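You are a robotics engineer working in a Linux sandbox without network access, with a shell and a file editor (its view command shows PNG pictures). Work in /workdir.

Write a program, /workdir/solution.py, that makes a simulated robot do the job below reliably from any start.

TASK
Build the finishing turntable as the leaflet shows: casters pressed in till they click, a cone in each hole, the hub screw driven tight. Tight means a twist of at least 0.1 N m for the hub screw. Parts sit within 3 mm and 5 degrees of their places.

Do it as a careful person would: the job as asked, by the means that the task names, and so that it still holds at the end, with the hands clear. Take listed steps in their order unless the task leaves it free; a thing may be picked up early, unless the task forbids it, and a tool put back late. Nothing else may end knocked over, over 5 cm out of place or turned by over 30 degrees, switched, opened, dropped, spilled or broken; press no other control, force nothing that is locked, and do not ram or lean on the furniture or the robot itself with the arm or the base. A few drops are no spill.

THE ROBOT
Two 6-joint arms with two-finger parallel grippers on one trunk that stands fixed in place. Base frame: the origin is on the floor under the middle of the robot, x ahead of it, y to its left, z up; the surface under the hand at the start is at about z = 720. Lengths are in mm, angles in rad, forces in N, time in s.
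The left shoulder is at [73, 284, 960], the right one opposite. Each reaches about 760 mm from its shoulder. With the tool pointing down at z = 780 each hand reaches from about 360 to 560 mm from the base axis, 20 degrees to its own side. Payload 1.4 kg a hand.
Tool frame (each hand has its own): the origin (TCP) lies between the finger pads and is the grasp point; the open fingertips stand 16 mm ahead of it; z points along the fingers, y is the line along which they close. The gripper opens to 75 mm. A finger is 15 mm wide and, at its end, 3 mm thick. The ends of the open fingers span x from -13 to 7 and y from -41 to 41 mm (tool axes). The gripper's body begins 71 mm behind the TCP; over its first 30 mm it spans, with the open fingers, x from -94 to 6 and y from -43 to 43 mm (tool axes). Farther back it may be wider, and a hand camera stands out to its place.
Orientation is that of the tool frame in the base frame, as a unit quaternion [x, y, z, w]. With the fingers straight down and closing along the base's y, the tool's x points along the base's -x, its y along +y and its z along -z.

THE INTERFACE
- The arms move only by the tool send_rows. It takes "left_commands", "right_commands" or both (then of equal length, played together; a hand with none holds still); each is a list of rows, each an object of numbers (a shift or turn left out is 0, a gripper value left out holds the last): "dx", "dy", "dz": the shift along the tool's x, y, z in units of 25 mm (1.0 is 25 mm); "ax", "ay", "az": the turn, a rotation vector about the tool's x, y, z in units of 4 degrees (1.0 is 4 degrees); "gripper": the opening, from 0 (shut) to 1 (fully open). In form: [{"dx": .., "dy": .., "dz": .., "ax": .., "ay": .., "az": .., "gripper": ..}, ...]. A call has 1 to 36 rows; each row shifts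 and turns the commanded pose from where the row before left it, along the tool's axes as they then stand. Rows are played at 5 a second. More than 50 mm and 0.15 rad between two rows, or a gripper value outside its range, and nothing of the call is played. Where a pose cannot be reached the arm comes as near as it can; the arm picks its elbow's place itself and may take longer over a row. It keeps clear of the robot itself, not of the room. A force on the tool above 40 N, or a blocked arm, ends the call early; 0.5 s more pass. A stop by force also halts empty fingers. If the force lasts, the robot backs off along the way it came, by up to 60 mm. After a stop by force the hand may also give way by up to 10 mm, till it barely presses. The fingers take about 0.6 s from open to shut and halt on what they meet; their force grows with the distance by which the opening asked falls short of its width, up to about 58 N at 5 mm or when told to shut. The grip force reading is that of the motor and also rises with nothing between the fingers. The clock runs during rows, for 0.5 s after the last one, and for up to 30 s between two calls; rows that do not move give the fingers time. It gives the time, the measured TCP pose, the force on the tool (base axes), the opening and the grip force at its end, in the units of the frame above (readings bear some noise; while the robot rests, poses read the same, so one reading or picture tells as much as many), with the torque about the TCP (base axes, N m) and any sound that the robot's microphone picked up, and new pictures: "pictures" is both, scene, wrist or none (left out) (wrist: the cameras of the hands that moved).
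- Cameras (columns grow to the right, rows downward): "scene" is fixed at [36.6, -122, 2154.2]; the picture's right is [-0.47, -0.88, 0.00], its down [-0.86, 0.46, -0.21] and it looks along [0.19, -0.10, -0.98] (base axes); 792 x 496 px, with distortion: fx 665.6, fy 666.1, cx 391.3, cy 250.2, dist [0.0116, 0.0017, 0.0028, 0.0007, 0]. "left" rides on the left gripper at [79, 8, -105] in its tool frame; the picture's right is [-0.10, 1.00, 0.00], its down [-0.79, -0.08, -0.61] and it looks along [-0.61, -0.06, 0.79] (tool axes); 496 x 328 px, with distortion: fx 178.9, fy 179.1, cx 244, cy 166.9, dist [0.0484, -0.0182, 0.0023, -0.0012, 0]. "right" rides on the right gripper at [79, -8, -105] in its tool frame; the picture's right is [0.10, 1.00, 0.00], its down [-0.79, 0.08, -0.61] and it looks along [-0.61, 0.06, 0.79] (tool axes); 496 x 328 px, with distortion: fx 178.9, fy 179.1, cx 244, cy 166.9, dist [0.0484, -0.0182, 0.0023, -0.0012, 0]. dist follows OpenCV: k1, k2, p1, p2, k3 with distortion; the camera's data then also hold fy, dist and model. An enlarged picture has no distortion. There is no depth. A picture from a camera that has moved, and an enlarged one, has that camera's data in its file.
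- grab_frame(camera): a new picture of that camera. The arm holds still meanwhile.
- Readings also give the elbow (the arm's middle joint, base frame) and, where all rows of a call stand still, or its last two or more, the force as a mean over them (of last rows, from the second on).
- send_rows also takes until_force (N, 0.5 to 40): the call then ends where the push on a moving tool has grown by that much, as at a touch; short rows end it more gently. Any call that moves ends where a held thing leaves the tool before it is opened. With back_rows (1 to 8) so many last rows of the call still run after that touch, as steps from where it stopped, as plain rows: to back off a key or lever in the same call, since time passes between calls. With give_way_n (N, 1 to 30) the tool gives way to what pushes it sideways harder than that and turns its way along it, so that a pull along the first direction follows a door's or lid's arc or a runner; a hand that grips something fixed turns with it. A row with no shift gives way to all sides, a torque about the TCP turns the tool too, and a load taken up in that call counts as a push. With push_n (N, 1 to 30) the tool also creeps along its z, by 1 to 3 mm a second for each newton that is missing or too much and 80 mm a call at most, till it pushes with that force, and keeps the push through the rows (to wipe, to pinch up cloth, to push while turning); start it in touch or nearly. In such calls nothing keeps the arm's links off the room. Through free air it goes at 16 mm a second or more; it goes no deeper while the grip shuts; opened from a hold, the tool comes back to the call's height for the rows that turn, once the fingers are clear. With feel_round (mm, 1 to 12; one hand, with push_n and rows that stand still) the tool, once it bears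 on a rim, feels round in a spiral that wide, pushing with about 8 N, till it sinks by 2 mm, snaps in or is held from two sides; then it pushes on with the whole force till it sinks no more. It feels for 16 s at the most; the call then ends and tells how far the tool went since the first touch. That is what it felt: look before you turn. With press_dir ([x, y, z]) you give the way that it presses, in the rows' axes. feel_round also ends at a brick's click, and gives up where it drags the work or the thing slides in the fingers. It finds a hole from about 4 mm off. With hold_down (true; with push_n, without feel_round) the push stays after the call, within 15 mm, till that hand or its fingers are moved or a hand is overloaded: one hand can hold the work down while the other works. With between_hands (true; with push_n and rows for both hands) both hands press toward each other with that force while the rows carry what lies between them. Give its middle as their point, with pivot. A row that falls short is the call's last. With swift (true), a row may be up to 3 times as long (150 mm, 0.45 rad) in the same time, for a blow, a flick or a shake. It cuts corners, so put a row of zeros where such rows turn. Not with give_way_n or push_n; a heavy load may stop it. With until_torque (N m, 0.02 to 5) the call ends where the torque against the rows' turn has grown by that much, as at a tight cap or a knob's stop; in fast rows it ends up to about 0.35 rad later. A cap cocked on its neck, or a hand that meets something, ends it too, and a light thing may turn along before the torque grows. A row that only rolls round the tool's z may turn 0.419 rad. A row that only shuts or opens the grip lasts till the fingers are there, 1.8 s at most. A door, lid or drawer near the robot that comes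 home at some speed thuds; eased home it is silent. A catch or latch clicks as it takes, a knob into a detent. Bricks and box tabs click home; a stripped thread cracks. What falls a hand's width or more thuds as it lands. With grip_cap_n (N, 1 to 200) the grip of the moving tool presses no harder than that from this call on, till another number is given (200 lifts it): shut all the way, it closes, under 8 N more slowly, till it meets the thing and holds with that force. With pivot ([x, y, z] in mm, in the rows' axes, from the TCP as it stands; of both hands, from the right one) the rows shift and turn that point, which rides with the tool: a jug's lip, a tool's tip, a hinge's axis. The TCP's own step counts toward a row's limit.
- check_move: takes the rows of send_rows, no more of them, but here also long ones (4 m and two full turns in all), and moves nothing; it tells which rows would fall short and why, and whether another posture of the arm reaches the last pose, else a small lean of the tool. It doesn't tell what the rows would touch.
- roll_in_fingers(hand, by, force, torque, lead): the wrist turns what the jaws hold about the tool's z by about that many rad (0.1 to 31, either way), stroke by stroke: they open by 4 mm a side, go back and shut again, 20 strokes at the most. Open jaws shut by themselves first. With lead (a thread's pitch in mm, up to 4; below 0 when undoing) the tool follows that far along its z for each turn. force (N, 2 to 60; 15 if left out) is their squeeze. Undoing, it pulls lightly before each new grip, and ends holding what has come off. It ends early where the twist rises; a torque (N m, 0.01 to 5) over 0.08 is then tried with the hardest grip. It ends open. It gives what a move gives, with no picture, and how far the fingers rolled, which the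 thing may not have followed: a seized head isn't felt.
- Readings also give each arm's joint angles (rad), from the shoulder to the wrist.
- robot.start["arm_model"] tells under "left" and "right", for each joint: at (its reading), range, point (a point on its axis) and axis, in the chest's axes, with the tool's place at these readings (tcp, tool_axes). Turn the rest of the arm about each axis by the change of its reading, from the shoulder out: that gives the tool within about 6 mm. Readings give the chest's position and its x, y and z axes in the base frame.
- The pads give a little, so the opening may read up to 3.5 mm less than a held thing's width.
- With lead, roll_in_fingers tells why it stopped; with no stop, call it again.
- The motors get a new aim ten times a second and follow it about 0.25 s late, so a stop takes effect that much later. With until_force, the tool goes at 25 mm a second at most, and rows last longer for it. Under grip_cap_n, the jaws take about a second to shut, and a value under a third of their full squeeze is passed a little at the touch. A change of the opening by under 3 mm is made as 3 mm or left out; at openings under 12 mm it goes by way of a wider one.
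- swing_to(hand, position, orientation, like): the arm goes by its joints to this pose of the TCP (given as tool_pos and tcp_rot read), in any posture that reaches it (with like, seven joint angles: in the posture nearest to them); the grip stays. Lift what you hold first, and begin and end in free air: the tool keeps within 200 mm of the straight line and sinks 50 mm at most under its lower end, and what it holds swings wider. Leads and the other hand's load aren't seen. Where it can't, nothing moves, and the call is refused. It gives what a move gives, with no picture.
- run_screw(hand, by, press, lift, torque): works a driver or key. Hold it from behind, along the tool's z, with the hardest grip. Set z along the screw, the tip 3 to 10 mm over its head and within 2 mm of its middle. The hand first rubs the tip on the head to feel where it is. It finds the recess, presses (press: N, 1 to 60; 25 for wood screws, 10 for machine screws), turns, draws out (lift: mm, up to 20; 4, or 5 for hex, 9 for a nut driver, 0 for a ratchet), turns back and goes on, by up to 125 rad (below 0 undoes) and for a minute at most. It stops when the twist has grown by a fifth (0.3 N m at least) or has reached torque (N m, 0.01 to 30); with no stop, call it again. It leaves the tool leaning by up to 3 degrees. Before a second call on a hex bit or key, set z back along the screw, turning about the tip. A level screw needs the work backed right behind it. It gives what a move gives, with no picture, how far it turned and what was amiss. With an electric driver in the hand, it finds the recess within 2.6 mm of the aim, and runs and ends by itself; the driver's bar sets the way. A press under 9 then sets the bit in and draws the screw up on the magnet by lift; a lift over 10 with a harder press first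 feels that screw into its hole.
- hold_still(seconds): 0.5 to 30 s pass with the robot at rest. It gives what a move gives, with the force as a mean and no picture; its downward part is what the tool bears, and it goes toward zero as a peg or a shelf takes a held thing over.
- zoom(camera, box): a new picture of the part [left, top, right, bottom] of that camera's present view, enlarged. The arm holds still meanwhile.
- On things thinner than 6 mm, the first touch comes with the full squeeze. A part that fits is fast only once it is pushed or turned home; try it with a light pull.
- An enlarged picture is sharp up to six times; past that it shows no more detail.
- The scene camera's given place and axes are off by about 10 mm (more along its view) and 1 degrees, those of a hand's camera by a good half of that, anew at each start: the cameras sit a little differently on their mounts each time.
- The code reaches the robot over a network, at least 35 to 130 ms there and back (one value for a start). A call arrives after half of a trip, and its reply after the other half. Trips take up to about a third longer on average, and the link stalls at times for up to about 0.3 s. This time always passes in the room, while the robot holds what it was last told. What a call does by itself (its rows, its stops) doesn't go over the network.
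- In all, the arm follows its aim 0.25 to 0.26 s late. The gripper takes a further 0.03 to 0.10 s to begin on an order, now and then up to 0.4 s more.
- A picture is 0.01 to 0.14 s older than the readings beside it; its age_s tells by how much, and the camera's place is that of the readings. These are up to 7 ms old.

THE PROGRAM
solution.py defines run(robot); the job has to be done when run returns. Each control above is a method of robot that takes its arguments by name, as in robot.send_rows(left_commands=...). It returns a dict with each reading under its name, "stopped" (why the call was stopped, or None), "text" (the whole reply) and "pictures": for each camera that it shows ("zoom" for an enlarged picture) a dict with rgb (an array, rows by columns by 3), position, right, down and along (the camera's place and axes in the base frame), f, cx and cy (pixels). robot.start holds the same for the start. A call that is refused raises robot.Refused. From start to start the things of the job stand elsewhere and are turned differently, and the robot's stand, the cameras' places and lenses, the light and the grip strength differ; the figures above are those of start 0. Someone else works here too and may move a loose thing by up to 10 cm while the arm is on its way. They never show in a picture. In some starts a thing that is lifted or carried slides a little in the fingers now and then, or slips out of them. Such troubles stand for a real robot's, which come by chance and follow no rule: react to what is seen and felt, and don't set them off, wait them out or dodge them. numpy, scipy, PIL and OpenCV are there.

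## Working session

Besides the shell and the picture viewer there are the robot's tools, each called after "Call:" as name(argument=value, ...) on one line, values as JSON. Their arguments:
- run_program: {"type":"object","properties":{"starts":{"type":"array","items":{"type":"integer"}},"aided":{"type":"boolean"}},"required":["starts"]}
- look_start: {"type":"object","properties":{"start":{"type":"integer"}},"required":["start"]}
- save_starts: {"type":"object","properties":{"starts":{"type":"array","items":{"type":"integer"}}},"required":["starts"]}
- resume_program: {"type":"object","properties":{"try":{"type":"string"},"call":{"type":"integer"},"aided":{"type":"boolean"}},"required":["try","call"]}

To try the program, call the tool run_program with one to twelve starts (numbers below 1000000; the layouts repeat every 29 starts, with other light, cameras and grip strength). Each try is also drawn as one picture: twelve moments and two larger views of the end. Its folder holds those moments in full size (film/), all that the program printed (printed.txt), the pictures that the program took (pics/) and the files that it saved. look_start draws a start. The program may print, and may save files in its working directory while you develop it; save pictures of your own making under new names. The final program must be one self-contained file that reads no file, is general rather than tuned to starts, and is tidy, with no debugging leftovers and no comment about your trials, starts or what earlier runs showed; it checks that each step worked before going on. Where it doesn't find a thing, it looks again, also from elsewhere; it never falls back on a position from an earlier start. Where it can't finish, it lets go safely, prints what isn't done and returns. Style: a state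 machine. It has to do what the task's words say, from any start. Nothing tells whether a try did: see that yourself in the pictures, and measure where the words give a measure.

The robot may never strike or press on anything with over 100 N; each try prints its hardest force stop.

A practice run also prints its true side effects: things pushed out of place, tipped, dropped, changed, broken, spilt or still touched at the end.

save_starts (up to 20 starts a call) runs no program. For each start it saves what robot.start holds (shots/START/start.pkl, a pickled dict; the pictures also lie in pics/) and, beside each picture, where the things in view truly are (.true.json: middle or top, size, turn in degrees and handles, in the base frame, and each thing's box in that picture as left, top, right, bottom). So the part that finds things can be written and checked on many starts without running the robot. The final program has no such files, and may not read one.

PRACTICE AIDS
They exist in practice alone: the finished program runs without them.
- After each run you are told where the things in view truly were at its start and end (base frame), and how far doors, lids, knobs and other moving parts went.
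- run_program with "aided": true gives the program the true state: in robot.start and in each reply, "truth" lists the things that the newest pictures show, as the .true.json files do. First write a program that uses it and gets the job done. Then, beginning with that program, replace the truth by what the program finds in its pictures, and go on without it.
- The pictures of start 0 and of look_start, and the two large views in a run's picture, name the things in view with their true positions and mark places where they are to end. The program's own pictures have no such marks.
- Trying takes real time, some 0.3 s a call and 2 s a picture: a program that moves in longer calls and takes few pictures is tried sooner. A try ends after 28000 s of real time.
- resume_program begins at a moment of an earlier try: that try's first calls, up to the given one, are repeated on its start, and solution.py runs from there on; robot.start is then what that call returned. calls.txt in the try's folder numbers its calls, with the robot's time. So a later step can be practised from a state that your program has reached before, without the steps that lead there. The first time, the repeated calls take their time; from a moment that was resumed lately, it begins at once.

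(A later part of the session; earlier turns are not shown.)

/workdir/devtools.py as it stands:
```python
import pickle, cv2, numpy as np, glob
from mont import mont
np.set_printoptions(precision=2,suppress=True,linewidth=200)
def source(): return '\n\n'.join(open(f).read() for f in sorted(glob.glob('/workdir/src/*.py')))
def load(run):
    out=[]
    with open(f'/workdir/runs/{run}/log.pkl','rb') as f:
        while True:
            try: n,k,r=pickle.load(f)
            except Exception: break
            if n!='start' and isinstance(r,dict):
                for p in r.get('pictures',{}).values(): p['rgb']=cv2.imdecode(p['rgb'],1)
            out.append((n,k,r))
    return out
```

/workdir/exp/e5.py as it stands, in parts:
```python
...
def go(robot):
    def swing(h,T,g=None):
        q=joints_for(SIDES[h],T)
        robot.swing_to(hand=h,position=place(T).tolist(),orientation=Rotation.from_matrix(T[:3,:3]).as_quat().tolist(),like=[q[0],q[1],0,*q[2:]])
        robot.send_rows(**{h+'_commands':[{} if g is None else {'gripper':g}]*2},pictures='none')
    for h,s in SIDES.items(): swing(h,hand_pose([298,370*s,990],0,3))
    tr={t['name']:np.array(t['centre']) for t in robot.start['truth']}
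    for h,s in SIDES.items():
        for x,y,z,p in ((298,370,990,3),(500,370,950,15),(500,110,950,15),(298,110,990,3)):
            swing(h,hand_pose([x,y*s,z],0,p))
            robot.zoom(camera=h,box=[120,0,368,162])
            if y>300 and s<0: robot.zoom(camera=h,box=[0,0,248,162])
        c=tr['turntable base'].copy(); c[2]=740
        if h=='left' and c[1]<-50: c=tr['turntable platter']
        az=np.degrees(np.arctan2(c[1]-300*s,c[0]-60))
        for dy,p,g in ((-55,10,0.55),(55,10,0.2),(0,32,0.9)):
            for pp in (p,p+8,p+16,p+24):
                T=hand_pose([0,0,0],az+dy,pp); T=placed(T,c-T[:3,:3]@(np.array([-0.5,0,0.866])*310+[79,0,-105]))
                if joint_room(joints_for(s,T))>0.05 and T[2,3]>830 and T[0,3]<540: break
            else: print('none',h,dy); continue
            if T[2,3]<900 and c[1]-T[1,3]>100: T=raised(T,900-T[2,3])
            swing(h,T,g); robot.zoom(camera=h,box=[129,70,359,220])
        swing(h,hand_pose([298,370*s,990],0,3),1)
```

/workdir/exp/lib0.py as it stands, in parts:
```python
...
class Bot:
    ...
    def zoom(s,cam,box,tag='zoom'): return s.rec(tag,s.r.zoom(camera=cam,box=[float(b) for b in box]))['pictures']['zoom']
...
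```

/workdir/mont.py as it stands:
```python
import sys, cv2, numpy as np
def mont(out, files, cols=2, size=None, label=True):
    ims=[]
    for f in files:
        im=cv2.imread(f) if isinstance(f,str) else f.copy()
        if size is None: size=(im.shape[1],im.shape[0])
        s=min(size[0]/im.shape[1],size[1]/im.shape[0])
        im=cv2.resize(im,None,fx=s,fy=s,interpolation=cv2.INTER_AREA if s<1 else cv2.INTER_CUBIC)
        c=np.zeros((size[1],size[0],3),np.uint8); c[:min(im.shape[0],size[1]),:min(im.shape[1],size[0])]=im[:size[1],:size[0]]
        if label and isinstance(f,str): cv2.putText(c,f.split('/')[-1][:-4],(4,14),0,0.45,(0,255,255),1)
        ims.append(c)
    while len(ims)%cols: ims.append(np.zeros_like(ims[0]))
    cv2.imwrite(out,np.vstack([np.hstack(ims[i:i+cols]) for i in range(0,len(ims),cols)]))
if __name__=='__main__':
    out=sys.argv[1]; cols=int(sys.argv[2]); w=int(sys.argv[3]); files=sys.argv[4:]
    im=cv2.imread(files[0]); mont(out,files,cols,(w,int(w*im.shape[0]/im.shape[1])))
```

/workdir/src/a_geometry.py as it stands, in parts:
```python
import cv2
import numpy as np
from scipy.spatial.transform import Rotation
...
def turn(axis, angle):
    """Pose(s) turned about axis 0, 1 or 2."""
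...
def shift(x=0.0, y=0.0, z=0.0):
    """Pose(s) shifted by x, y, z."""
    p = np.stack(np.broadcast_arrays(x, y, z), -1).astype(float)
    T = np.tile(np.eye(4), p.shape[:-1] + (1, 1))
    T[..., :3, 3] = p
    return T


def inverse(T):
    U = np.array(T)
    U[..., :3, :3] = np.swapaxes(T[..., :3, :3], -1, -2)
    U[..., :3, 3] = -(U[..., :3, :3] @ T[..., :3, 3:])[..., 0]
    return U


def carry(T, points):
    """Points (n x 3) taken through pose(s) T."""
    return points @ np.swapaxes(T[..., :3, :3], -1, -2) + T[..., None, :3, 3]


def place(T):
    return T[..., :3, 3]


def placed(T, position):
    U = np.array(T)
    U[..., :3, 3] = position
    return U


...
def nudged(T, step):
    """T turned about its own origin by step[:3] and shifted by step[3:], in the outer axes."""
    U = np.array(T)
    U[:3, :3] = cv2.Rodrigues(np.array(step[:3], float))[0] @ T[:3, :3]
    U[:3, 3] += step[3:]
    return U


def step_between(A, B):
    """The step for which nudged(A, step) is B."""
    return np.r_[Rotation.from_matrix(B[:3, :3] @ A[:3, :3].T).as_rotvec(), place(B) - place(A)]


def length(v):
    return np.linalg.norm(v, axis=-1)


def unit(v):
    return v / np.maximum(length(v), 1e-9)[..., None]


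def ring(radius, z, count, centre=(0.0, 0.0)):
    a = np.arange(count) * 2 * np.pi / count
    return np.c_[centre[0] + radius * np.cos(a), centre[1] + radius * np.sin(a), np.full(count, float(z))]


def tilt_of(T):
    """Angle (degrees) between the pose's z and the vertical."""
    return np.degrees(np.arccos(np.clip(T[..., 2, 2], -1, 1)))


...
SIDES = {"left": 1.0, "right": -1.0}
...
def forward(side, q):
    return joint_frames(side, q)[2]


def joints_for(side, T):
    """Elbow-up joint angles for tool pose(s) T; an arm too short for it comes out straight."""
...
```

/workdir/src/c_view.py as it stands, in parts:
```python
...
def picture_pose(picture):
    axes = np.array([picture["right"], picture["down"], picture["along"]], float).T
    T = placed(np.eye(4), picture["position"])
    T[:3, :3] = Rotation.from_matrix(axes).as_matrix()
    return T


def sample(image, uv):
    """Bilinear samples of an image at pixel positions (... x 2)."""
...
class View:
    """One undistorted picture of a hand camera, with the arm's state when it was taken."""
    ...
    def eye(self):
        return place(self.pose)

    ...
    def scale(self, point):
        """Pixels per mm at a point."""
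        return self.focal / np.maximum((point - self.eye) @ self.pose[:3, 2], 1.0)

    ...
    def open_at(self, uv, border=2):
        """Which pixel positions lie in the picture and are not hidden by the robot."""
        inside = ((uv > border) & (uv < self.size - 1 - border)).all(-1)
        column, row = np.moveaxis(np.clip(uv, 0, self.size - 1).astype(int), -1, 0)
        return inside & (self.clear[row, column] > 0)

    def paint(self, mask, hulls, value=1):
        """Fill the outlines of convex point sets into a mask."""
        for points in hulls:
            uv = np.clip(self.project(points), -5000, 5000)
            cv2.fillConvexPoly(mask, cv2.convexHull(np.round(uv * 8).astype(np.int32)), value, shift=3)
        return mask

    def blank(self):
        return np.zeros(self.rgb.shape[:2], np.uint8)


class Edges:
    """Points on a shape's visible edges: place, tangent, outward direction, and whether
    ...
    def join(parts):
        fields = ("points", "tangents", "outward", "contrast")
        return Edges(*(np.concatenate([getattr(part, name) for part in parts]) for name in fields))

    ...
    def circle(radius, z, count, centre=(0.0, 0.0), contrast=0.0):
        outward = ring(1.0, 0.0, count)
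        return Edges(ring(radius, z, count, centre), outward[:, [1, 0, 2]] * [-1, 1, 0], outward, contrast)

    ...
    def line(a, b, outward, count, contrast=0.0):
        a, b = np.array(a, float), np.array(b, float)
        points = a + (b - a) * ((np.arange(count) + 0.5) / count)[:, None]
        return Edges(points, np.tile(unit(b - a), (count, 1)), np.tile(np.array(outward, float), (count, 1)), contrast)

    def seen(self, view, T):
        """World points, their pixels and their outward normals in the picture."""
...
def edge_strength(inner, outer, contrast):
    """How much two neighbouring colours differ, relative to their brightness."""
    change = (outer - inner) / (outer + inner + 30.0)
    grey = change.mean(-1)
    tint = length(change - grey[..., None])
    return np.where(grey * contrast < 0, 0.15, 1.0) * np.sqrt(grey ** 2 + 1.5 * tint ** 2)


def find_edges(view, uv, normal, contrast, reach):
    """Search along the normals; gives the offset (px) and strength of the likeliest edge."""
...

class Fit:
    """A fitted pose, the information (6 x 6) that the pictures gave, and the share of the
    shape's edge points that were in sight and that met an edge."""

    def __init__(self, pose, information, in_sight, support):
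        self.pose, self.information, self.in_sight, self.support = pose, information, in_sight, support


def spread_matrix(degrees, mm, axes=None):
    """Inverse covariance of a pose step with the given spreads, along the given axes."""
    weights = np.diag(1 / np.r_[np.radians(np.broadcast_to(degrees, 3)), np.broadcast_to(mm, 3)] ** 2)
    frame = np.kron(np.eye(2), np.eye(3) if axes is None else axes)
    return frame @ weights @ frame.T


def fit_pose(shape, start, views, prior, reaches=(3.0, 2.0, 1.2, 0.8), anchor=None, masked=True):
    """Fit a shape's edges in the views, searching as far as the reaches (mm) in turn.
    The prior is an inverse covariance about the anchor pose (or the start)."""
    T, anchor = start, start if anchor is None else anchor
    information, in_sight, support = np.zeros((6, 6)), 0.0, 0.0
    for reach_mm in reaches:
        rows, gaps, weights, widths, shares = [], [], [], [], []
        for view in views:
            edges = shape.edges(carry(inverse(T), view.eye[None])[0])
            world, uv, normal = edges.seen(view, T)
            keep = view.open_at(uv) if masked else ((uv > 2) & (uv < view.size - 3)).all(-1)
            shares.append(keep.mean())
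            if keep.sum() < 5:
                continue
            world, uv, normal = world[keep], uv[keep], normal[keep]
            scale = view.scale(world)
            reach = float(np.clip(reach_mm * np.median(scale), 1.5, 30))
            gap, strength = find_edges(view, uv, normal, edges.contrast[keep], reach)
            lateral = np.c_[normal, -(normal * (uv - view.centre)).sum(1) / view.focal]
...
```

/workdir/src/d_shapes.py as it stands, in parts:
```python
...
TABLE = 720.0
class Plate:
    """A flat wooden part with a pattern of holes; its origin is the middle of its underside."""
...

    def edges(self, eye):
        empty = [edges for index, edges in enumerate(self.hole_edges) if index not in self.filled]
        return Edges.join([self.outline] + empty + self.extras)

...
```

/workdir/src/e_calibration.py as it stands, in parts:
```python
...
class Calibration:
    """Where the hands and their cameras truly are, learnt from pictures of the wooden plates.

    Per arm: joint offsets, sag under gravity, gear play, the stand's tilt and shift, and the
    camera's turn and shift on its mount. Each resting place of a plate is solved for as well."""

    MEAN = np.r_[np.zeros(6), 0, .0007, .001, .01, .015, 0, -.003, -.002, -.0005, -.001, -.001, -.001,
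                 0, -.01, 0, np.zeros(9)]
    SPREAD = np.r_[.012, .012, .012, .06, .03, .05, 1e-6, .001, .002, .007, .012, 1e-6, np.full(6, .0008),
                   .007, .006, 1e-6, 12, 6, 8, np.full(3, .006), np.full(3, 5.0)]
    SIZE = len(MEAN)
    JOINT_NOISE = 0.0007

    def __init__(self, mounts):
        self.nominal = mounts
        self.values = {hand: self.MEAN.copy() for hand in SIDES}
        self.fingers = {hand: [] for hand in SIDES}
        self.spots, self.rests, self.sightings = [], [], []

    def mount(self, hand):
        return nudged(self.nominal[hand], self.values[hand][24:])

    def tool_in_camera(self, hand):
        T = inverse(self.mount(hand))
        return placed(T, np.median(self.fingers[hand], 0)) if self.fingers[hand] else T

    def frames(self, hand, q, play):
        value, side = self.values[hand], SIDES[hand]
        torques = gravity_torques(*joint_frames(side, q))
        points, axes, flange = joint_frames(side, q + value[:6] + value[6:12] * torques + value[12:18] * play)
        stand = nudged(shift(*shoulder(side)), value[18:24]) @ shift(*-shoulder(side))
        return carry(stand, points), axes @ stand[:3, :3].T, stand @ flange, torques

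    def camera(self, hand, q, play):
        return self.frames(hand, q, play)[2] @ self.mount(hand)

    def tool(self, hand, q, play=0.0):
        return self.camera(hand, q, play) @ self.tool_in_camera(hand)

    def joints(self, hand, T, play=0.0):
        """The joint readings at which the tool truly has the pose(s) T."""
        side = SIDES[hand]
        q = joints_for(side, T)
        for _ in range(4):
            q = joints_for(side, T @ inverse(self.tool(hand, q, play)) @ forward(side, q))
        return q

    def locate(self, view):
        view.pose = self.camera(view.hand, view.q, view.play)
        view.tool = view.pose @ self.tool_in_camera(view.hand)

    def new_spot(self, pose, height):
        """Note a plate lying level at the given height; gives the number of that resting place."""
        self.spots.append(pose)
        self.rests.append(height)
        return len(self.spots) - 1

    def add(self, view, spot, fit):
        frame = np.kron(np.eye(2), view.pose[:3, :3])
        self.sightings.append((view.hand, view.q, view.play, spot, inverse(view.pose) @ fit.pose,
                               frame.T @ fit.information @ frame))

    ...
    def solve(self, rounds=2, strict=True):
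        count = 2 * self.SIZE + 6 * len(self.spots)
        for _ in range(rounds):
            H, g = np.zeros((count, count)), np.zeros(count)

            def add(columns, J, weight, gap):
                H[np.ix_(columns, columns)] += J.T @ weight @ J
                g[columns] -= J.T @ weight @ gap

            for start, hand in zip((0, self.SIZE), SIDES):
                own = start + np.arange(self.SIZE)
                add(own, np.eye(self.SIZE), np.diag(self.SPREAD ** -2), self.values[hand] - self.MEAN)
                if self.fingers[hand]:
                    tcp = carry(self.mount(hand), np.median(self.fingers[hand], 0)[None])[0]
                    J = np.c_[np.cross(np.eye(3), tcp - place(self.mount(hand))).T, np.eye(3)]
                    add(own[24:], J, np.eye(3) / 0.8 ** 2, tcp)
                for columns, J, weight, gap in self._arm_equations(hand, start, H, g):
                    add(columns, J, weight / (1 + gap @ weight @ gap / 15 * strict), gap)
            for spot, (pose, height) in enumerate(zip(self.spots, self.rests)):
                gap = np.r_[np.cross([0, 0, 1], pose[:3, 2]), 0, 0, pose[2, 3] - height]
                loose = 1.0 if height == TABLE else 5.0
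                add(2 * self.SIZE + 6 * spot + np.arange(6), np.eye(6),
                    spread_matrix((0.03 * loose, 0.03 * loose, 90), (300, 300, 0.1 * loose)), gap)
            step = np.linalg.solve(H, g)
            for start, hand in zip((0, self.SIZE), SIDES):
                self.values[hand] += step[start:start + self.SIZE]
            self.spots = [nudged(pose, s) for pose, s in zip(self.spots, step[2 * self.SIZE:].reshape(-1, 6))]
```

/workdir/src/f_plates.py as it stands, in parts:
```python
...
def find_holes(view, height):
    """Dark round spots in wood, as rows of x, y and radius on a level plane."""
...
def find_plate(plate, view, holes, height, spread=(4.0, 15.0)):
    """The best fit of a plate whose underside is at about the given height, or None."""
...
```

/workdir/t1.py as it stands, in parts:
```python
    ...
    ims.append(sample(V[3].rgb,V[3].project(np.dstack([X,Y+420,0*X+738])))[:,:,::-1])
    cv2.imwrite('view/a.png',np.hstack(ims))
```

```bash
cd /workdir && cat > /tmp/t.py <<'E'
from devtools import *
exec(source())
np.set_printoptions(precision=2)
tool=lambda r,h: placed(np.block([[Rotation.from_quat(r[h+'_tcp_rot']).as_matrix(),np.zeros((3,1))],[np.array([[0,0,0,1]])]]),r[h+'_tool_pos'])
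import glob,os
for run in sorted(glob.glob('runs/009*')):
    L=load(os.path.basename(run)); last=L[0][2]; A={'left':[],'right':[]}
    for h in SIDES: A[h].append(inverse(picture_pose(last['pictures'][h]))@tool(last,h))
    for n,k,r in L[1:]:
        if isinstance(r,str): continue
        if 'time_s' in r: last=r
        if n=='zoom':
            h=k['camera']; P=picture_pose(r['pictures']['zoom'])
            A[h].append(inverse(P)@tool(last,h))
    for h in SIDES:
        M=np.array(A[h]); m=placed(np.eye(4),np.mean(M[:,:3,3],0)); m[:3,:3]=Rotation.from_matrix(M[:,:3,:3]).mean().as_matrix()
        S=np.array([step_between(m,T) for T in M])*[1e3,1e3,1e3,1,1,1]
        print(run[9:],h,place(inverse(m)),S.std(0),np.array(last['chest position'])-[0,0,960])
E
python /tmp/t.py 2>&1; python - <<'E'
import pickle
for s in range(0,29,3):
    st=pickle.load(open(f'/workdir/shots/{s}/start.pkl','rb')); print(s,st['chest position'],st['pictures']['right']['f'],st['pictures']['left']['f'],st['pictures']['right']['cx'],st['pictures']['right']['cy'],st['right_tool_pos'],st['left_tool_pos'])
E
```

```text
start0 left [  79.21    7.14 -105.02] [0.53 1.08 0.59 0.29 0.11 0.23] [0.1 0.  0. ]
start0 right [  79.63   -8.43 -103.77] [0.5  0.61 1.01 0.19 0.19 0.26] [0.1 0.  0. ]
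start11 left [  79.62    7.78 -105.08] [0.92 0.72 0.79 0.25 0.09 0.12] [-0.2 -0.2  0.1]
start11 right [  79.88   -7.19 -103.71] [0.72 1.33 3.08 0.65 0.81 0.31] [-0.2 -0.2  0.1]
start13 left [  79.34    7.26 -104.99] [1.34 0.63 0.96 0.15 0.3  0.31] [0.  0.1 0. ]
start13 right [  79.78   -8.05 -103.88] [0.49 0.84 0.96 0.31 0.2  0.21] [0.  0.1 0. ]
start14 left [  79.36    8.18 -104.99] [0.91 0.74 0.81 0.22 0.23 0.12] [-0.  -0.1 -0.1]
start14 right [ 74.58  -6.79 -97.99] [0.27 0.64 0.99 0.14 0.16 0.15] [-0.  -0.1 -0.1]
start17 left [  79.19    8.15 -105.05] [0.46 1.4  0.98 0.3  0.1  0.28] [-0.1  0.1  0. ]
start17 right [  79.11   -7.26 -103.89] [1.32 0.91 0.92 0.22 0.3  0.24] [-0.1  0.1  0. ]
start18 left [  79.64    7.83 -104.82] [1.04 0.72 0.94 0.28 0.16 0.19] [-0.1 -0.1  0.1]
start18 right [  79.47   -7.54 -104.26] [0.67 0.83 0.61 0.14 0.14 0.2 ] [-0.1 -0.1  0.1]
start2 left [  78.85    7.29 -104.96] [0.62 0.72 1.14 0.34 0.15 0.24] [ 0.1 -0.  -0.1]
start2 right [  79.46   -8.41 -103.71] [0.94 0.65 0.87 0.26 0.3  0.3 ] [ 0.1 -0.  -0.1]
start22 left [  79.45    7.55 -105.05] [0.7  0.96 0.89 0.19 0.26 0.19] [ 0.1 -0.  -0.2]
start22 right [  79.74   -7.63 -104.06] [0.77 0.3  0.67 0.22 0.19 0.14] [ 0.1 -0.  -0.2]
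start25 left [  78.85    7.89 -104.85] [0.94 0.83 1.34 0.14 0.13 0.22] [ 0.1  0.  -0.1]
start25 right [  78.96   -7.81 -104.07] [1.16 0.99 1.07 0.18 0.22 0.14] [ 0.1  0.  -0.1]
start26 left [  78.88    7.42 -104.9 ] [0.48 0.77 0.67 0.21 0.1  0.21] [-0.1 -0.1  0. ]
start26 right [  79.58   -8.37 -103.79] [1.02 0.98 0.79 0.23 0.2  0.36] [-0.1 -0.1  0. ]
start4 left [  78.98    7.9  -104.95] [0.93 1.1  0.87 0.19 0.13 0.21] [-0.2 -0.  -0.1]
start4 right [  78.88   -7.75 -103.95] [0.56 0.32 1.15 0.24 0.2  0.27] [-0.2 -0.  -0.1]
start9 left [  78.94    8.19 -104.94] [0.92 1.04 0.73 0.14 0.18 0.13] [ 0.1 -0.1 -0.1]
start9 right [  78.87   -7.51 -103.85] [0.73 0.52 0.6  0.33 0.21 0.19] [ 0.1 -0.1 -0.1]
0 [0.1, 0.0, 960.0] 178.9 178.9 244.0 166.9 [248.2, -302.5, 972.1] [273.0, -11.9, 943.3]
3 [0.0, 0.0, 960.0] 178.9 178.9 244.0 166.9 [305.6, -131.5, 1003.2] [308.3, 130.8, 988.4]
6 [-0.1, 0.0, 960.0] 178.9 178.9 244.0 166.9 [269.2, -355.5, 1006.6] [271.7, -14.7, 943.1]
9 [0.1, -0.1, 959.9] 178.9 178.9 244.0 166.9 [306.8, -372.9, 977.3] [401.8, 379.1, 934.1]
12 [-0.1, 0.0, 960.0] 178.9 178.9 244.0 166.9 [284.8, -275.6, 979.1] [272.7, 25.2, 941.8]
15 [-0.1, -0.1, 960.0] 178.9 178.9 244.0 166.9 [343.1, -191.7, 961.7] [366.9, 148.9, 941.4]
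18 [-0.1, -0.1, 960.1] 178.9 178.9 244.0 166.9 [291.9, -265.1, 1022.7] [272.9, 13.9, 941.8]
21 [0.2, -0.0, 960.0] 178.9 178.9 244.0 166.9 [302.4, -253.6, 968.1] [271.8, 34.7, 973.9]
24 [0.0, -0.0, 960.1] 178.9 178.9 244.0 166.9 [309.5, -244.4, 1004.5] [327.7, 74.5, 940.3]
27 [-0.1, 0.0, 960.0] 178.9 178.9 244.0 166.9 [319.0, -231.7, 1009.2] [270.1, 41.2, 941.6]
```

```bash
cd /workdir && git init -q 2>/dev/null; printf 'runs/\nshots/\nview/\npics/\nstart0/\n__pycache__/\n' > .gitignore
python - <<'E'
import re
p='src/c_view.py'; s=open(p).read()
s=s.replace("edges = shape.edges(carry(inverse(T), view.eye[None])[0])","edges = shape.edges(view, T)")
open(p,'w').write(s)
p='src/d_shapes.py'; s=open(p).read()
s=s.replace("def edges(self, eye):","def edges(self, view, T):")
s+='''

class Fingers:
    """The gripper in its tool frame. Each section of a finger is z, least x, greatest x, thickness."""

    TIP = 16.0
    SECTIONS = np.array([[16, -7.5, 5.5, 3], [-11, -26, 6.5, 7], [-35, -47, 7.5, 17], [-52, -94, 8, 23], [-71, -94, 9, 27]])
    BODY = np.array([[x, y, z] for x in (-97, 8) for y in (-66, 66) for z in (-71, -100)], float)
    INNER_EDGE = ((3.5, 16.0), (-5.8, 16.0), (-19.0, -1.5), (-29.0, -13.0))
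    OUTER_EDGE = ((2.2, 14.0), (6.4, -10.0), (13.3, -28.0))

    def edges(self, view, T):
        parts = []
        for side in (-1, 1):
            face = side * view.opening / 2
            ridge = [(6.5, face + side * thickness, z) for thickness, z in self.OUTER_EDGE]
            parts += [Edges.line(a, b, (0, side, 0), 10) for a, b in zip(ridge, ridge[1:])]
            parts.append(Edges.line((5, face + 0.4 * side, self.TIP), (5, face + 1.8 * side, self.TIP), (1, 0, 1), 4))
            if view.opening / 2 > side * carry(inverse(T), view.eye[None])[0, 1] + 6:
                inner = [(x, face, z) for x, z in self.INNER_EDGE]
                parts += [Edges.line(a, b, (0, -side, 0), 7) for a, b in zip(inner, inner[1:])]
        return Edges.join(parts)

    def hulls(self, T, opening, margin=1.0):
        pieces = [self.BODY]
        for side in (-1, 1):
            corners = [[[x, side * (opening / 2 + y), z + margin] for x in (low - margin, high + margin)
                        for y in (-margin, thickness + margin)] for z, low, high, thickness in self.SECTIONS]
            pieces += [np.array(a + b) for a, b in zip(corners, corners[1:])]
        return [carry(T, piece) for piece in pieces]


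FINGERS = Fingers()
'''
open(p,'w').write(s)
p='src/c_view.py'; s=open(p).read()
s=s.replace('''class Fit:''','''def edge_score(edges, poses, view, gap_mm):
    """For each of many poses, how well the edges part different colours; hidden points count as fair."""
    world, uv, normal = edges.seen(view, poses)
    across = normal * np.maximum(gap_mm * view.scale(world), 1.0)[..., None]
    strength = edge_strength(sample(view.smooth, uv - across), sample(view.smooth, uv + across), edges.contrast)
    return np.where(view.open_at(uv), np.tanh(strength / 0.2), 0.3).mean(-1)


class Fit:''')
s=s.replace("anchor=None, masked=True","anchor=None").replace("view.open_at(uv) if masked else ((uv > 2) & (uv < view.size - 3)).all(-1)","view.open_at(uv)")
s=s.replace('''    def blank(self):''','''    def alone(self):
        """The same picture in its camera's own frame, with nothing masked."""
        other = copy.copy(self)
        other.pose, other.clear = np.eye(4), np.ones_like(self.clear)
        return other

    def blank(self):''')
open(p,'w').write(s)
p='src/a_geometry.py'; s=open(p).read()
s=s.replace("import cv2\n","import copy\n\nimport cv2\n",1)
s=s.replace('''def tilt_of''','''def grid(*axes):
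    """All combinations of the values along the axes, one to a row."""
    return np.stack(np.meshgrid(*axes, indexing="ij"), -1).reshape(-1, len(axes))


def tilt_of''')
open(p,'w').write(s)
p='src/e_calibration.py'; s=open(p).read()
s=s.replace('''        self.fingers = {hand: [] for hand in SIDES}
''','''        self.fingers = {}
''')
s=s.replace('''        T = inverse(self.mount(hand))
        return placed(T, np.median(self.fingers[hand], 0)) if self.fingers[hand] else T
''','''        T = inverse(self.mount(hand))
        return placed(T, self.fingers.get(hand, place(T)))

    def find_fingers(self, hand, views):
        """Measure where the fingers are in front of their camera; tells how well their edges fit."""
        views = [view.alone() for view in views]
        start = self.tool_in_camera(hand)
        across = np.arange(-14, 14.1, 1.4)
        offsets = grid(across, across, [0.0]) + np.arange(-14, 14.1, 4)[:, None, None] * unit(place(start))
        poses = shift(*offsets.reshape(-1, 3).T) @ start
        scores = sum(edge_score(FINGERS.edges(view, start), poses, view, 1.2) for view in views)
        fit = fit_pose(FINGERS, poses[scores.argmax()], views, spread_matrix(0.3, 8), (2.0, 1.2, 0.8, 0.5), start)
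        self.fingers[hand] = place(fit.pose)
        return fit.support
''')
s=s.replace('''                if self.fingers[hand]:
                    tcp = carry(self.mount(hand), np.median(self.fingers[hand], 0)[None])[0]''','''                if hand in self.fingers:
                    tcp = carry(self.mount(hand), self.fingers[hand][None])[0]''')
s=s.replace('''        view.tool = view.pose @ self.tool_in_camera(view.hand)
''','''        view.tool = view.pose @ self.tool_in_camera(view.hand)
        margin = 1.0 if view.hand in self.fingers else 4.0
        view.clear = 1 - view.paint(view.blank(), FINGERS.hulls(view.tool, view.opening, margin))
''')
open(p,'w').write(s)
E
cat > t2.py <<'E'
from t1 import *
import glob,os,time
ims=[];RES={}
for run in sorted(glob.glob('runs/009*')):
    st,mounts,V=views(os.path.basename(run)); cal=Calibration(mounts)
    for h in SIDES:
        vs=[v for v in V if v.hand==h]
        if len(vs)<6: continue
        t=time.time(); s=cal.find_fingers(h,vs[-3:]); a=cal.fingers[h].copy(); t=time.time()-t
        del cal.fingers[h]; s2=cal.find_fingers(h,vs); b=cal.fingers[h]
        print(run[9:],h,round(s,2),round(s2,2),a-place(inverse(mounts[h])),b-a,round(t,2))
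        for v in vs[-3:]:
            cal.locate(v); e=FINGERS.edges(v,v.tool); w,uv,n=e.seen(v,v.tool)
            g,stn=find_edges(v,uv,n,e.contrast,3)
            RES.setdefault(len(uv),[]).append(np.where(stn>0.1,g/v.scale(w),np.nan))
        v=vs[-3]; im=cv2.resize(v.rgb[...,::-1],None,fx=2,fy=2); e=FINGERS.edges(v,v.tool); w,uv,n=e.seen(v,v.tool)
        for u in uv: cv2.circle(im,tuple((u*2+0.5).round().astype(int)),1,(0,255,0),-1)
        ims.append(im[250:550,250:750])
for k,r in RES.items(): print(k,len(r),np.nanmedian(r,0))
mont('view/a.png',ims[:12],4)
E
python t2.py 2>&1 | grep -v Warn
```

```text
start0 left 0.75 0.77 [3.46 5.05 8.53] [-0.01  0.01  0.18] 0.47
start0 right 0.73 0.78 [5.75 2.61 6.41] [ 0.08 -0.07  0.59] 0.34
start11 left 0.75 0.8 [ -0.07  -1.61 -10.1 ] [-0.02  0.04 -0.11] 0.32
start11 right 0.73 0.79 [ 2.6   0.35 -4.63] [-0.03  0.01 -0.17] 0.31
start13 left 0.74 0.79 [ 4.69  2.77 10.61] [-0.   -0.02 -0.02] 0.46
start13 right 0.79 0.83 [-2.68 -3.06 11.06] [-0.02 -0.01  0.11] 0.38
start14 left 0.74 0.79 [ 2.1   1.44 -5.66] [ 0.01 -0.06  0.07] 0.35
start14 right 0.8 0.83 [-0.15 -0.73 21.07] [-0.03 -0.01 -0.02] 0.3
start17 left 0.74 0.78 [  0.56  -2.99 -15.67] [-0.02  0.05 -0.07] 0.31
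start17 right 0.74 0.78 [ 0.67 -5.24 -6.41] [-0.01  0.07 -0.07] 0.31
start18 left 0.78 0.83 [ 3.69 -7.37  0.96] [-0.02  0.04  0.07] 0.29
start18 right 0.8 0.82 [2.97 0.07 5.78] [ 0.01 -0.07  0.21] 0.3
start2 left 0.82 0.85 [-4.06 -4.64  7.31] [ 0.01  0.01 -0.09] 0.32
start2 right 0.79 0.83 [ 2.34 -3.58  9.35] [-0.02  0.04 -0.17] 0.3
start22 left 0.76 0.78 [  3.64  -3.23 -10.04] [0.01 0.04 0.02] 0.28
start22 right 0.82 0.84 [ 3.56 -6.23 12.21] [ 0.03 -0.02  0.27] 0.28
start25 left 0.78 0.8 [-2.89 -1.19  6.16] [ 0.01  0.06 -0.01] 0.31
start25 right 0.72 0.76 [0.31 2.11 2.39] [-0.05 -0.06  0.09] 0.3
start26 left 0.78 0.82 [ 1.74 -3.89  2.48] [-0.02  0.05  0.07] 0.29
start26 right 0.79 0.83 [-3.85 -3.01  1.82] [-0.04  0.02 -0.03] 0.29
start4 left 0.77 0.8 [3.42 1.56 5.63] [-0.01 -0.04  0.02] 0.3
start4 right 0.81 0.82 [  0.29   2.02 -12.43] [ 0.01 -0.17 -0.03] 0.29
start9 left 0.75 0.76 [ 0.03 -2.84 -6.78] [-0.02 -0.09  0.61] 0.38
start9 right 0.8 0.81 [ 1.88 -0.35  9.31] [ 0.04 -0.17  0.78] 0.29
90 47 [ 0.08  0.13  0.12  0.09  0.12  0.13  0.13  0.13  0.08  0.15 -0.01 -0.2  -0.24 -0.21 -0.17 -0.07 -0.07  0.05  0.07  0.1  -0.08 -0.02  0.12  0.31 -0.06 -0.1  -0.09  0.   -0.01 -0.02 -0.06 -0.    0.03
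  0.09  0.15  0.19  0.29  0.23  0.14  0.06 -0.   -0.08 -0.22 -0.3  -0.35 -0.02  0.01  0.01 -0.    0.01  0.    0.01  0.03  0.03  0.01 -0.09 -0.18 -0.26 -0.2  -0.18 -0.14 -0.1  -0.04 -0.   -0.02 -0.18
 -0.14  0.03  0.18 -0.09 -0.1  -0.13 -0.12 -0.09 -0.07 -0.13 -0.09 -0.01  0.02  0.11  0.13  0.21  0.22  0.13  0.02 -0.03 -0.11 -0.2  -0.29 -0.37]
69 25 [ 0.27  0.37  0.41  0.37  0.39  0.4   0.41  0.45  0.43  0.42  0.27 -0.01 -0.09 -0.02  0.01  0.06  0.11  0.19  0.24  0.29 -0.07 -0.03  0.13  0.28 -0.02  0.08  0.08  0.12  0.01  0.06 -0.02  0.14  0.13
  0.1   0.04 -0.05 -0.01 -0.05 -0.04 -0.04 -0.13 -0.09  0.01 -0.01 -0.38  0.15  0.13  0.31 -0.05 -0.01 -0.01 -0.03  0.   -0.04  0.01 -0.04 -0.02 -0.02 -0.02  0.08  0.13  0.13  0.11  0.13  0.08 -0.11
 -0.1   0.05  0.15]
```

View /workdir/view/a.png

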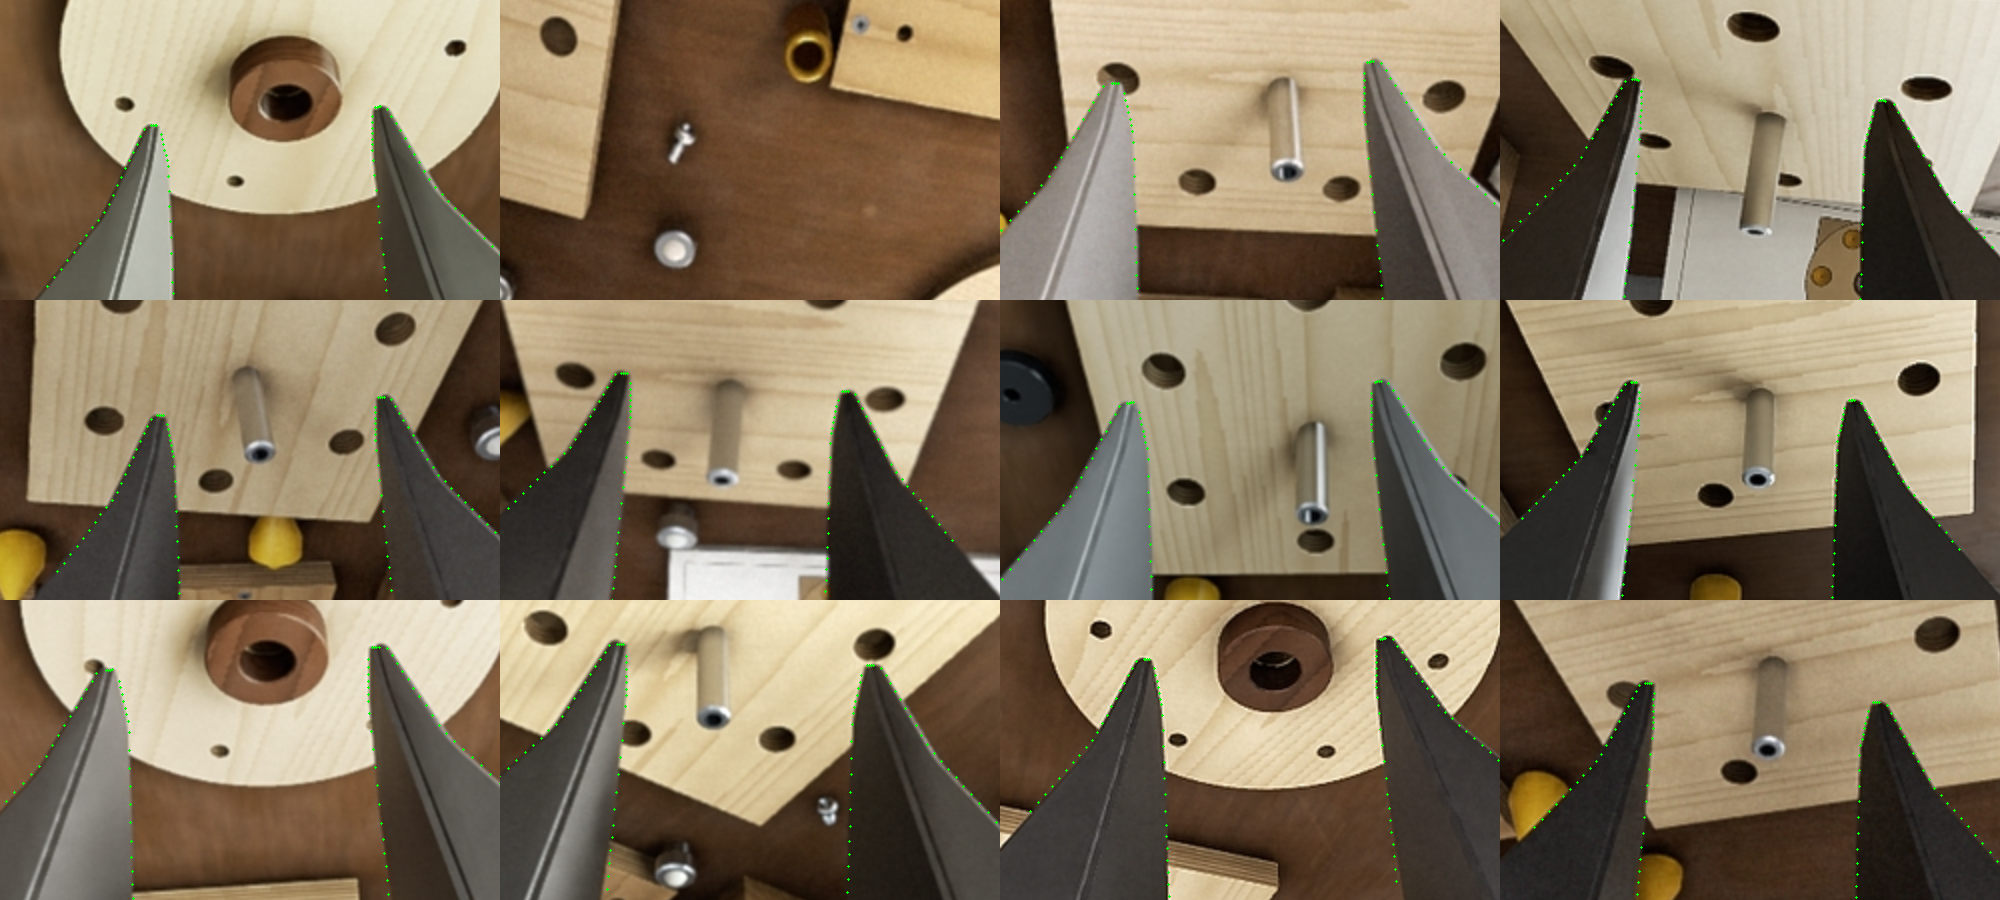

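```bash
cd /workdir && python - <<'E'
p='src/e_calibration.py'; s=open(p).read()
s=s.replace("np.full(3, .006), np.full(3, 5.0)]","np.full(3, .008), np.full(3, 8.0)]")
s=s.replace("np.arange(-14, 14.1, 4)[:, None, None]","np.arange(-28, 28.1, 4)[:, None, None]")
s=s.replace('''    def locate(self, view):''','''    def slack(self, hand):
        """How much farther the joints must be read to have moved, owing to their play."""
        return -self.values[hand][12:18]

    def locate(self, view):''')
s=s.replace('''    def joints(self, hand, T, play=0.0):
        """The joint readings at which the tool truly has the pose(s) T."""
        side = SIDES[hand]
        q = joints_for(side, T)
        for _ in range(4):
            q = joints_for(side, T @ inverse(self.tool(hand, q, play)) @ forward(side, q))
        return q''','''    def joints(self, hand, T, rounds=4):
        """The joint readings at which the tool truly has the pose(s) T."""
        side = SIDES[hand]
        q = joints_for(side, T)
        for _ in range(rounds):
            q = joints_for(side, T @ inverse(self.tool(hand, q)) @ forward(side, q))
        return q''')
open(p,'w').write(s)
p='src/d_shapes.py'; s=open(p).read()
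s=s.replace("((2.2, 14.0), (6.4, -10.0), (13.3, -28.0))","((2.3, 14.0), (6.3, -10.0), (13.4, -28.0))")
open(p,'w').write(s)
E
cat > src/g_arm.py <<'E'
# ---------------------------------------------------------------- moving an arm

def read_pose(reply, hand):
    T = placed(np.eye(4), reply[f"{hand}_tool_pos"])
    T[:3, :3] = Rotation.from_quat(reply[f"{hand}_tcp_rot"]).as_matrix()
    return T


def row_between(A, B):
    """The row that takes the commanded pose from A to B."""
    step = step_between(np.eye(4), inverse(A) @ B)
    return dict(zip(("ax", "ay", "az", "dx", "dy", "dz"), np.r_[np.degrees(step[:3]) / 4, step[3:] / 25].tolist()))


def eased(span):
    """Fractions of a move that starts and ends gently; span is its length in full-speed rows."""
    count = int(np.ceil(max(1.5 * span, 2.2 * np.sqrt(span), 1)))
    return (1 - np.cos(np.pi * np.arange(1, count + 1) / count)) / 2


def straight(A, B, pace=40.0):
    """Poses, one to a row, on the straight way from A to B."""
    step = step_between(A, B)
    return np.array([nudged(A, part * step) for part in eased(max(length(step[3:]) / pace, length(step[:3]) / 0.12))])


class Arm:
    """One arm. Friction leaves each joint short of its order by a lag, which the moves make up for."""

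    LAG = np.array([0.009, 0.025, 0.012, 0.014, 0.014, 0.014])
    FULL_OPENING = 75.0

    def __init__(self, robot, hand, calibration):
        self.robot, self.hand, self.side, self.calibration = robot, hand, SIDES[hand], calibration
        self.lens = robot.start["pictures"][hand]
        self.read(robot.start)
        self.order, self.sense, self.anchored = self.q, np.zeros(6), False

    def read(self, reply):
        self.reply = reply
        self.q = joints_for(self.side, read_pose(reply, self.hand))
        self.opening = reply[f"{self.hand}_grip_width"]
        return reply

    @property
    def play(self):
        return np.tanh((self.order - self.q) / 0.004)

    @property
    def pose(self):
        return self.calibration.tool(self.hand, self.q, self.play)

    def joints(self, T):
        return self.calibration.joints(self.hand, T)

    def swing(self, q):
        T = forward(self.side, q)
        self.read(self.robot.swing_to(hand=self.hand, position=place(T).tolist(), like=np.insert(q, 2, 0).tolist(),
                                      orientation=Rotation.from_matrix(T[:3, :3]).as_quat().tolist()))
        self.order, self.anchored = q, True

    def anchor(self):
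        """Make the robot's commanded pose known again after a call that ended by touch."""
        if not self.anchored:
            self.swing(self.q)

    def rows(self, orders):
        rows, last = [], self.order
        for order in orders:
            step = step_between(forward(self.side, last), forward(self.side, order))
            count = int(max(length(step[3:]) / 47, length(step[:3]) / 0.143)) + 1
            poses = forward(self.side, np.linspace(last, order, count + 1))
            rows += [row_between(A, B) for A, B in zip(poses, poses[1:])]
            last = order
        return rows

    def send(self, orders, opening=None, **options):
        """Play joint orders, one to a row."""
        rows = self.rows(orders)
        if opening is not None:
            rows[0]["gripper"] = float(np.clip(opening / self.FULL_OPENING, 0, 1))
        for first in range(0, len(rows), 36):
            self.read(self.robot.send_rows(**{f"{self.hand}_commands": rows[first:first + 36]}, **options))
            if self.reply["stopped"] or "push_n" in options:
                self.order, self.anchored = self.q, False
                return self.reply
        self.order = orders[-1]
        return self.reply

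    def orders_along(self, path):
        """Orders that take the joints truly along a path of joint angles."""
        lag = self.LAG + self.calibration.slack(self.hand)
        held = self.q - self.calibration.slack(self.hand) * self.play
        order, orders = self.order, []
        for q in path:
            moving = abs(q - held) > 0.0006
            sense = np.sign(q - held)
            if not orders:
                orders.append(np.where(moving, held + 0.8 * lag * sense, order))
            order, held = np.where(moving, q + lag * sense, order), np.where(moving, q, held)
            orders.append(order)
        return orders

    def follow(self, path, opening=None, **options):
        return self.send(self.orders_along(path), opening, **options)

    def move(self, T, pace=40.0, opening=None, **options):
        return self.follow(self.joints(straight(self.pose, T, pace)), opening, **options)

    def rest(self, rows=1, opening=None, **options):
        return self.send([self.order] * rows, opening, **options)

    def look(self, target, radius):
        """An enlarged picture of the surroundings of a point."""
        local = carry(inverse(self.calibration.camera(self.hand, self.q, self.play)), np.array([target], float))[0]
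        size = np.array(self.lens["rgb"].shape[1::-1])
        half = np.clip(self.lens["f"] * radius / local[2], size[1] / 12, size[1] / 2) * size / size[1]
        middle = np.clip(local[:2] / local[2] * self.lens["f"] + [self.lens["cx"], self.lens["cy"]], half, size - half)
        return self.picture(np.r_[middle - half, middle + half])

    def picture(self, box):
        picture = self.robot.zoom(camera=self.hand, box=[float(edge) for edge in box])["pictures"]["zoom"]
        q = joints_for(self.side, picture_pose(picture) @ inverse(self.calibration.nominal[self.hand]))
        view = View(picture, self.hand, q, np.tanh((self.order - q) / 0.004), self.opening)
        self.calibration.locate(view)
        return view
E
cat > dev/rec.py <<'E'
# ---- development harness
import pickle as _pk, sys as _sys, time as _time, traceback as _tb
np.set_printoptions(precision=2, suppress=True, linewidth=200)
class Recorder:
    def __init__(s, robot):
        s._r = robot; s.Refused = robot.Refused; s.start = robot.start; s.n = 0; s.t = 0.0; s.truth = robot.start.get('truth')
        s._f = open('log.pkl', 'wb'); _pk.dump(('start', {}, robot.start), s._f)
    def __getattr__(s, name):
        fn = getattr(s._r, name)
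        def call(**k):
            try: r = fn(**k)
            except s.Refused as e:
                _pk.dump((name, k, str(e)), s._f); s._f.flush(); print('REFUSED', name, e); raise
            s.n += 1; s.t = r.get('time_s', s.t); s.last = r
            if 'truth' in r and r['truth']: s.truth = r['truth']
            d = dict(r)
            if 'pictures' in d: d['pictures'] = {c: dict(p, rgb=cv2.imencode('.png', p['rgb'])[1]) for c, p in r['pictures'].items()}
            _pk.dump((name, k, d), s._f); s._f.flush()
            return r
        return call
def extra(reply):
    keys=('time_s','left_','right_','chest','truth')
    return ' | '.join(l for l in reply['text'].split('\n') if not l.startswith(keys))
def keep(tag, view, **more):
    with open('views.pkl','ab') as f:
        _pk.dump((tag, dict(rgb=cv2.imencode('.png', view.rgb)[1], f=view.focal, cx=view.centre[0], cy=view.centre[1]), view.hand, view.q, view.play, view.opening, view.pose, view.tool, more), f)
def run(robot):
    _sys.stdout=open('out.txt','w',buffering=1)
    robot=Recorder(robot)
    try: go(robot)
    except Exception: _tb.print_exc(file=_sys.stdout)
E
cat > t3.py <<'E'
from t1 import *
import glob,os,time,json
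def rect(px,py): return [(a*px/2,b*py) for a in(-1,1) for b in(-1,0,1)]
base=Plate('base',(86,86),20,ring(64,0,6)[:,:2],8); plat=Plate('platter',(92,),12,ring(70,0,6)[:,:2],4)
t1_=Plate('ct',(48,78),18,rect(54,54),8.8); t2_=Plate('kt',(53,88),18,rect(60,60),4.8)
RES={}
for run in sorted(glob.glob('runs/009*'))[1:]:
    st,mounts,V=views(os.path.basename(run)); cal=Calibration(mounts); spot={}
    for h in SIDES: cal.find_fingers(h,[v for v in V if v.hand==h][-3:])
    for i,v in enumerate(V):
        cal.locate(v)
        for p in (base,plat):
            f=find_plate(p,v,find_holes(v,TABLE+p.thickness),TABLE)
            if f:
                if p.name not in spot: spot[p.name]=cal.new_spot(f.pose,TABLE)
                k=min(range(6),key=lambda k:length(step_between(cal.spots[spot[p.name]],f.pose@turn(2,k*np.pi/3))[:3])); f.pose=f.pose@turn(2,k*np.pi/3)
                cal.add(v,spot[p.name],f)
    cal.solve(3,False); cal.solve(2)
    G=np.array([step_between(cal.spots[s],cal.camera(h,q,pl)@Z) for h,q,pl,s,Z,I in cal.sightings])
    tr={t['name']:np.array(t['centre']) for t in st['truth']}
    print(run,len(G),np.degrees(G[:,:3]).std(0),G[:,3:].std(0),'base err',place(cal.spots[spot['base']])[:2]-tr['turntable base'][:2],place(cal.spots[spot['platter']])[:2]-tr['turntable platter'][:2],
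      [carry(cal.mount(h),cal.fingers[h][None])[0].round(1).tolist() for h in SIDES])
    for v in V:
        cal.locate(v); H=find_holes(v,738)
        for p in (t1_,t2_):
            f=find_plate(p,v,H,TABLE,(0.2,0.5))
            if f:
                T=f.pose; e=p.edges(v,T); w,uv,n=e.seen(v,T); g,stn=find_edges(v,uv,n,e.contrast,2.5*v.scale(w).mean()); g=np.where((stn>0.08)&v.open_at(uv),g/v.scale(w),np.nan)
                loc=carry(inverse(T),np.c_[H[:,:2],np.full(len(H),738)])[:,:2]; loc=abs(loc[(abs(loc)<p.half).all(1)])
                RES.setdefault(p.name,[]).append(np.r_[np.nanmedian(g[:80].reshape(4,20),1),np.nanmedian(g[80:]),np.median(loc[:,0]),np.median(loc[loc[:,1]>20,1]),(np.degrees(np.arctan2(T[1,0],T[0,0]))+90)%180-90,T[2,3],f.support])
    pickle.dump((cal.values,cal.fingers,cal.spots,spot),open(run+'/cal.pkl','wb'))
for k,r in RES.items(): print(k,len(r),np.nanmedian(r,0),np.nanstd(r,0))
E
python t3.py 2>&1 | grep -v -i -e Warn -e nanm
```

```text
runs/009_start11 7 [0.11 0.12 0.06] [0.18 0.19 0.35] base err [-14.6    2.09] [-14.34   1.73] [[1.6, 0.3, -0.3], [-0.0, 0.0, -0.1]]
runs/009_start13 9 [0.06 0.12 0.07] [0.27 0.2  0.41] base err [13.84  0.95] [13.07  1.94] [[0.4, -0.5, -0.1], [0.8, -0.2, -0.2]]
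runs/009_start14 10 [0.12 0.25 0.08] [0.4  0.22 0.39] base err [-11.85   6.23] [-14.86   5.86] [[0.5, 0.3, -0.2], [0.6, 0.4, 0.2]]
runs/009_start17 10 [0.1  0.13 0.05] [0.39 0.28 0.47] base err [ 0.7  -2.88] [ 2.59 -2.83] [[0.4, 0.6, -0.2], [0.3, 1.0, -0.0]]
runs/009_start18 10 [0.08 0.1  0.06] [0.21 0.29 0.44] base err [-4.27 -4.37] [-1.35 -4.9 ] [[1.1, -0.1, -0.2], [1.2, 0.5, -0.2]]
runs/009_start2 10 [0.05 0.12 0.06] [0.23 0.39 0.34] base err [-4.19 -0.76] [-5.03 -1.87] [[0.3, -0.4, 0.1], [-0.3, -0.6, 0.2]]
runs/009_start22 9 [0.12 0.09 0.06] [0.16 0.2  0.12] base err [-0.14 -3.73] [ 2.98 -3.13] [[1.0, -0.2, -0.2], [0.7, 0.5, -0.0]]
runs/009_start25 11 [0.06 0.14 0.09] [0.14 0.32 0.28] base err [1.03 1.6 ] [2.09 2.72] [[-0.0, 0.4, -0.1], [0.3, -0.3, 0.0]]
runs/009_start26 9 [0.08 0.1  0.04] [0.31 0.12 0.22] base err [ 6.77 -3.61] [ 9.6  -3.53] [[-0.0, -0.5, -0.0], [0.1, -0.1, -0.0]]
runs/009_start4 8 [0.06 0.09 0.06] [0.06 0.19 0.23] base err [-12.35   4.54] [ 7.97 -1.11] [[0.7, 0.2, -0.1], [0.2, 0.4, -0.2]]
runs/009_start9 10 [0.04 0.07 0.04] [0.15 0.19 0.15] base err [ 1.03 -1.14] [ 1.18 -0.99] [[0.7, 0.6, -0.2], [0.2, 0.2, 0.1]]
ct 17 [ -0.03  -0.14  -0.14  -0.17  -0.18  26.83  53.92  -0.05 719.64   0.91] [0.18 0.56 0.18 0.36 0.12 0.27 0.19 0.52 0.28 0.08]
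kt 15 [ -0.11  -0.04  -0.1    0.    -0.13  29.74  59.95   0.07 719.74   0.91] [0.36 0.18 0.66 0.15 0.19 0.14 0.17 0.39 0.33 0.08]
```

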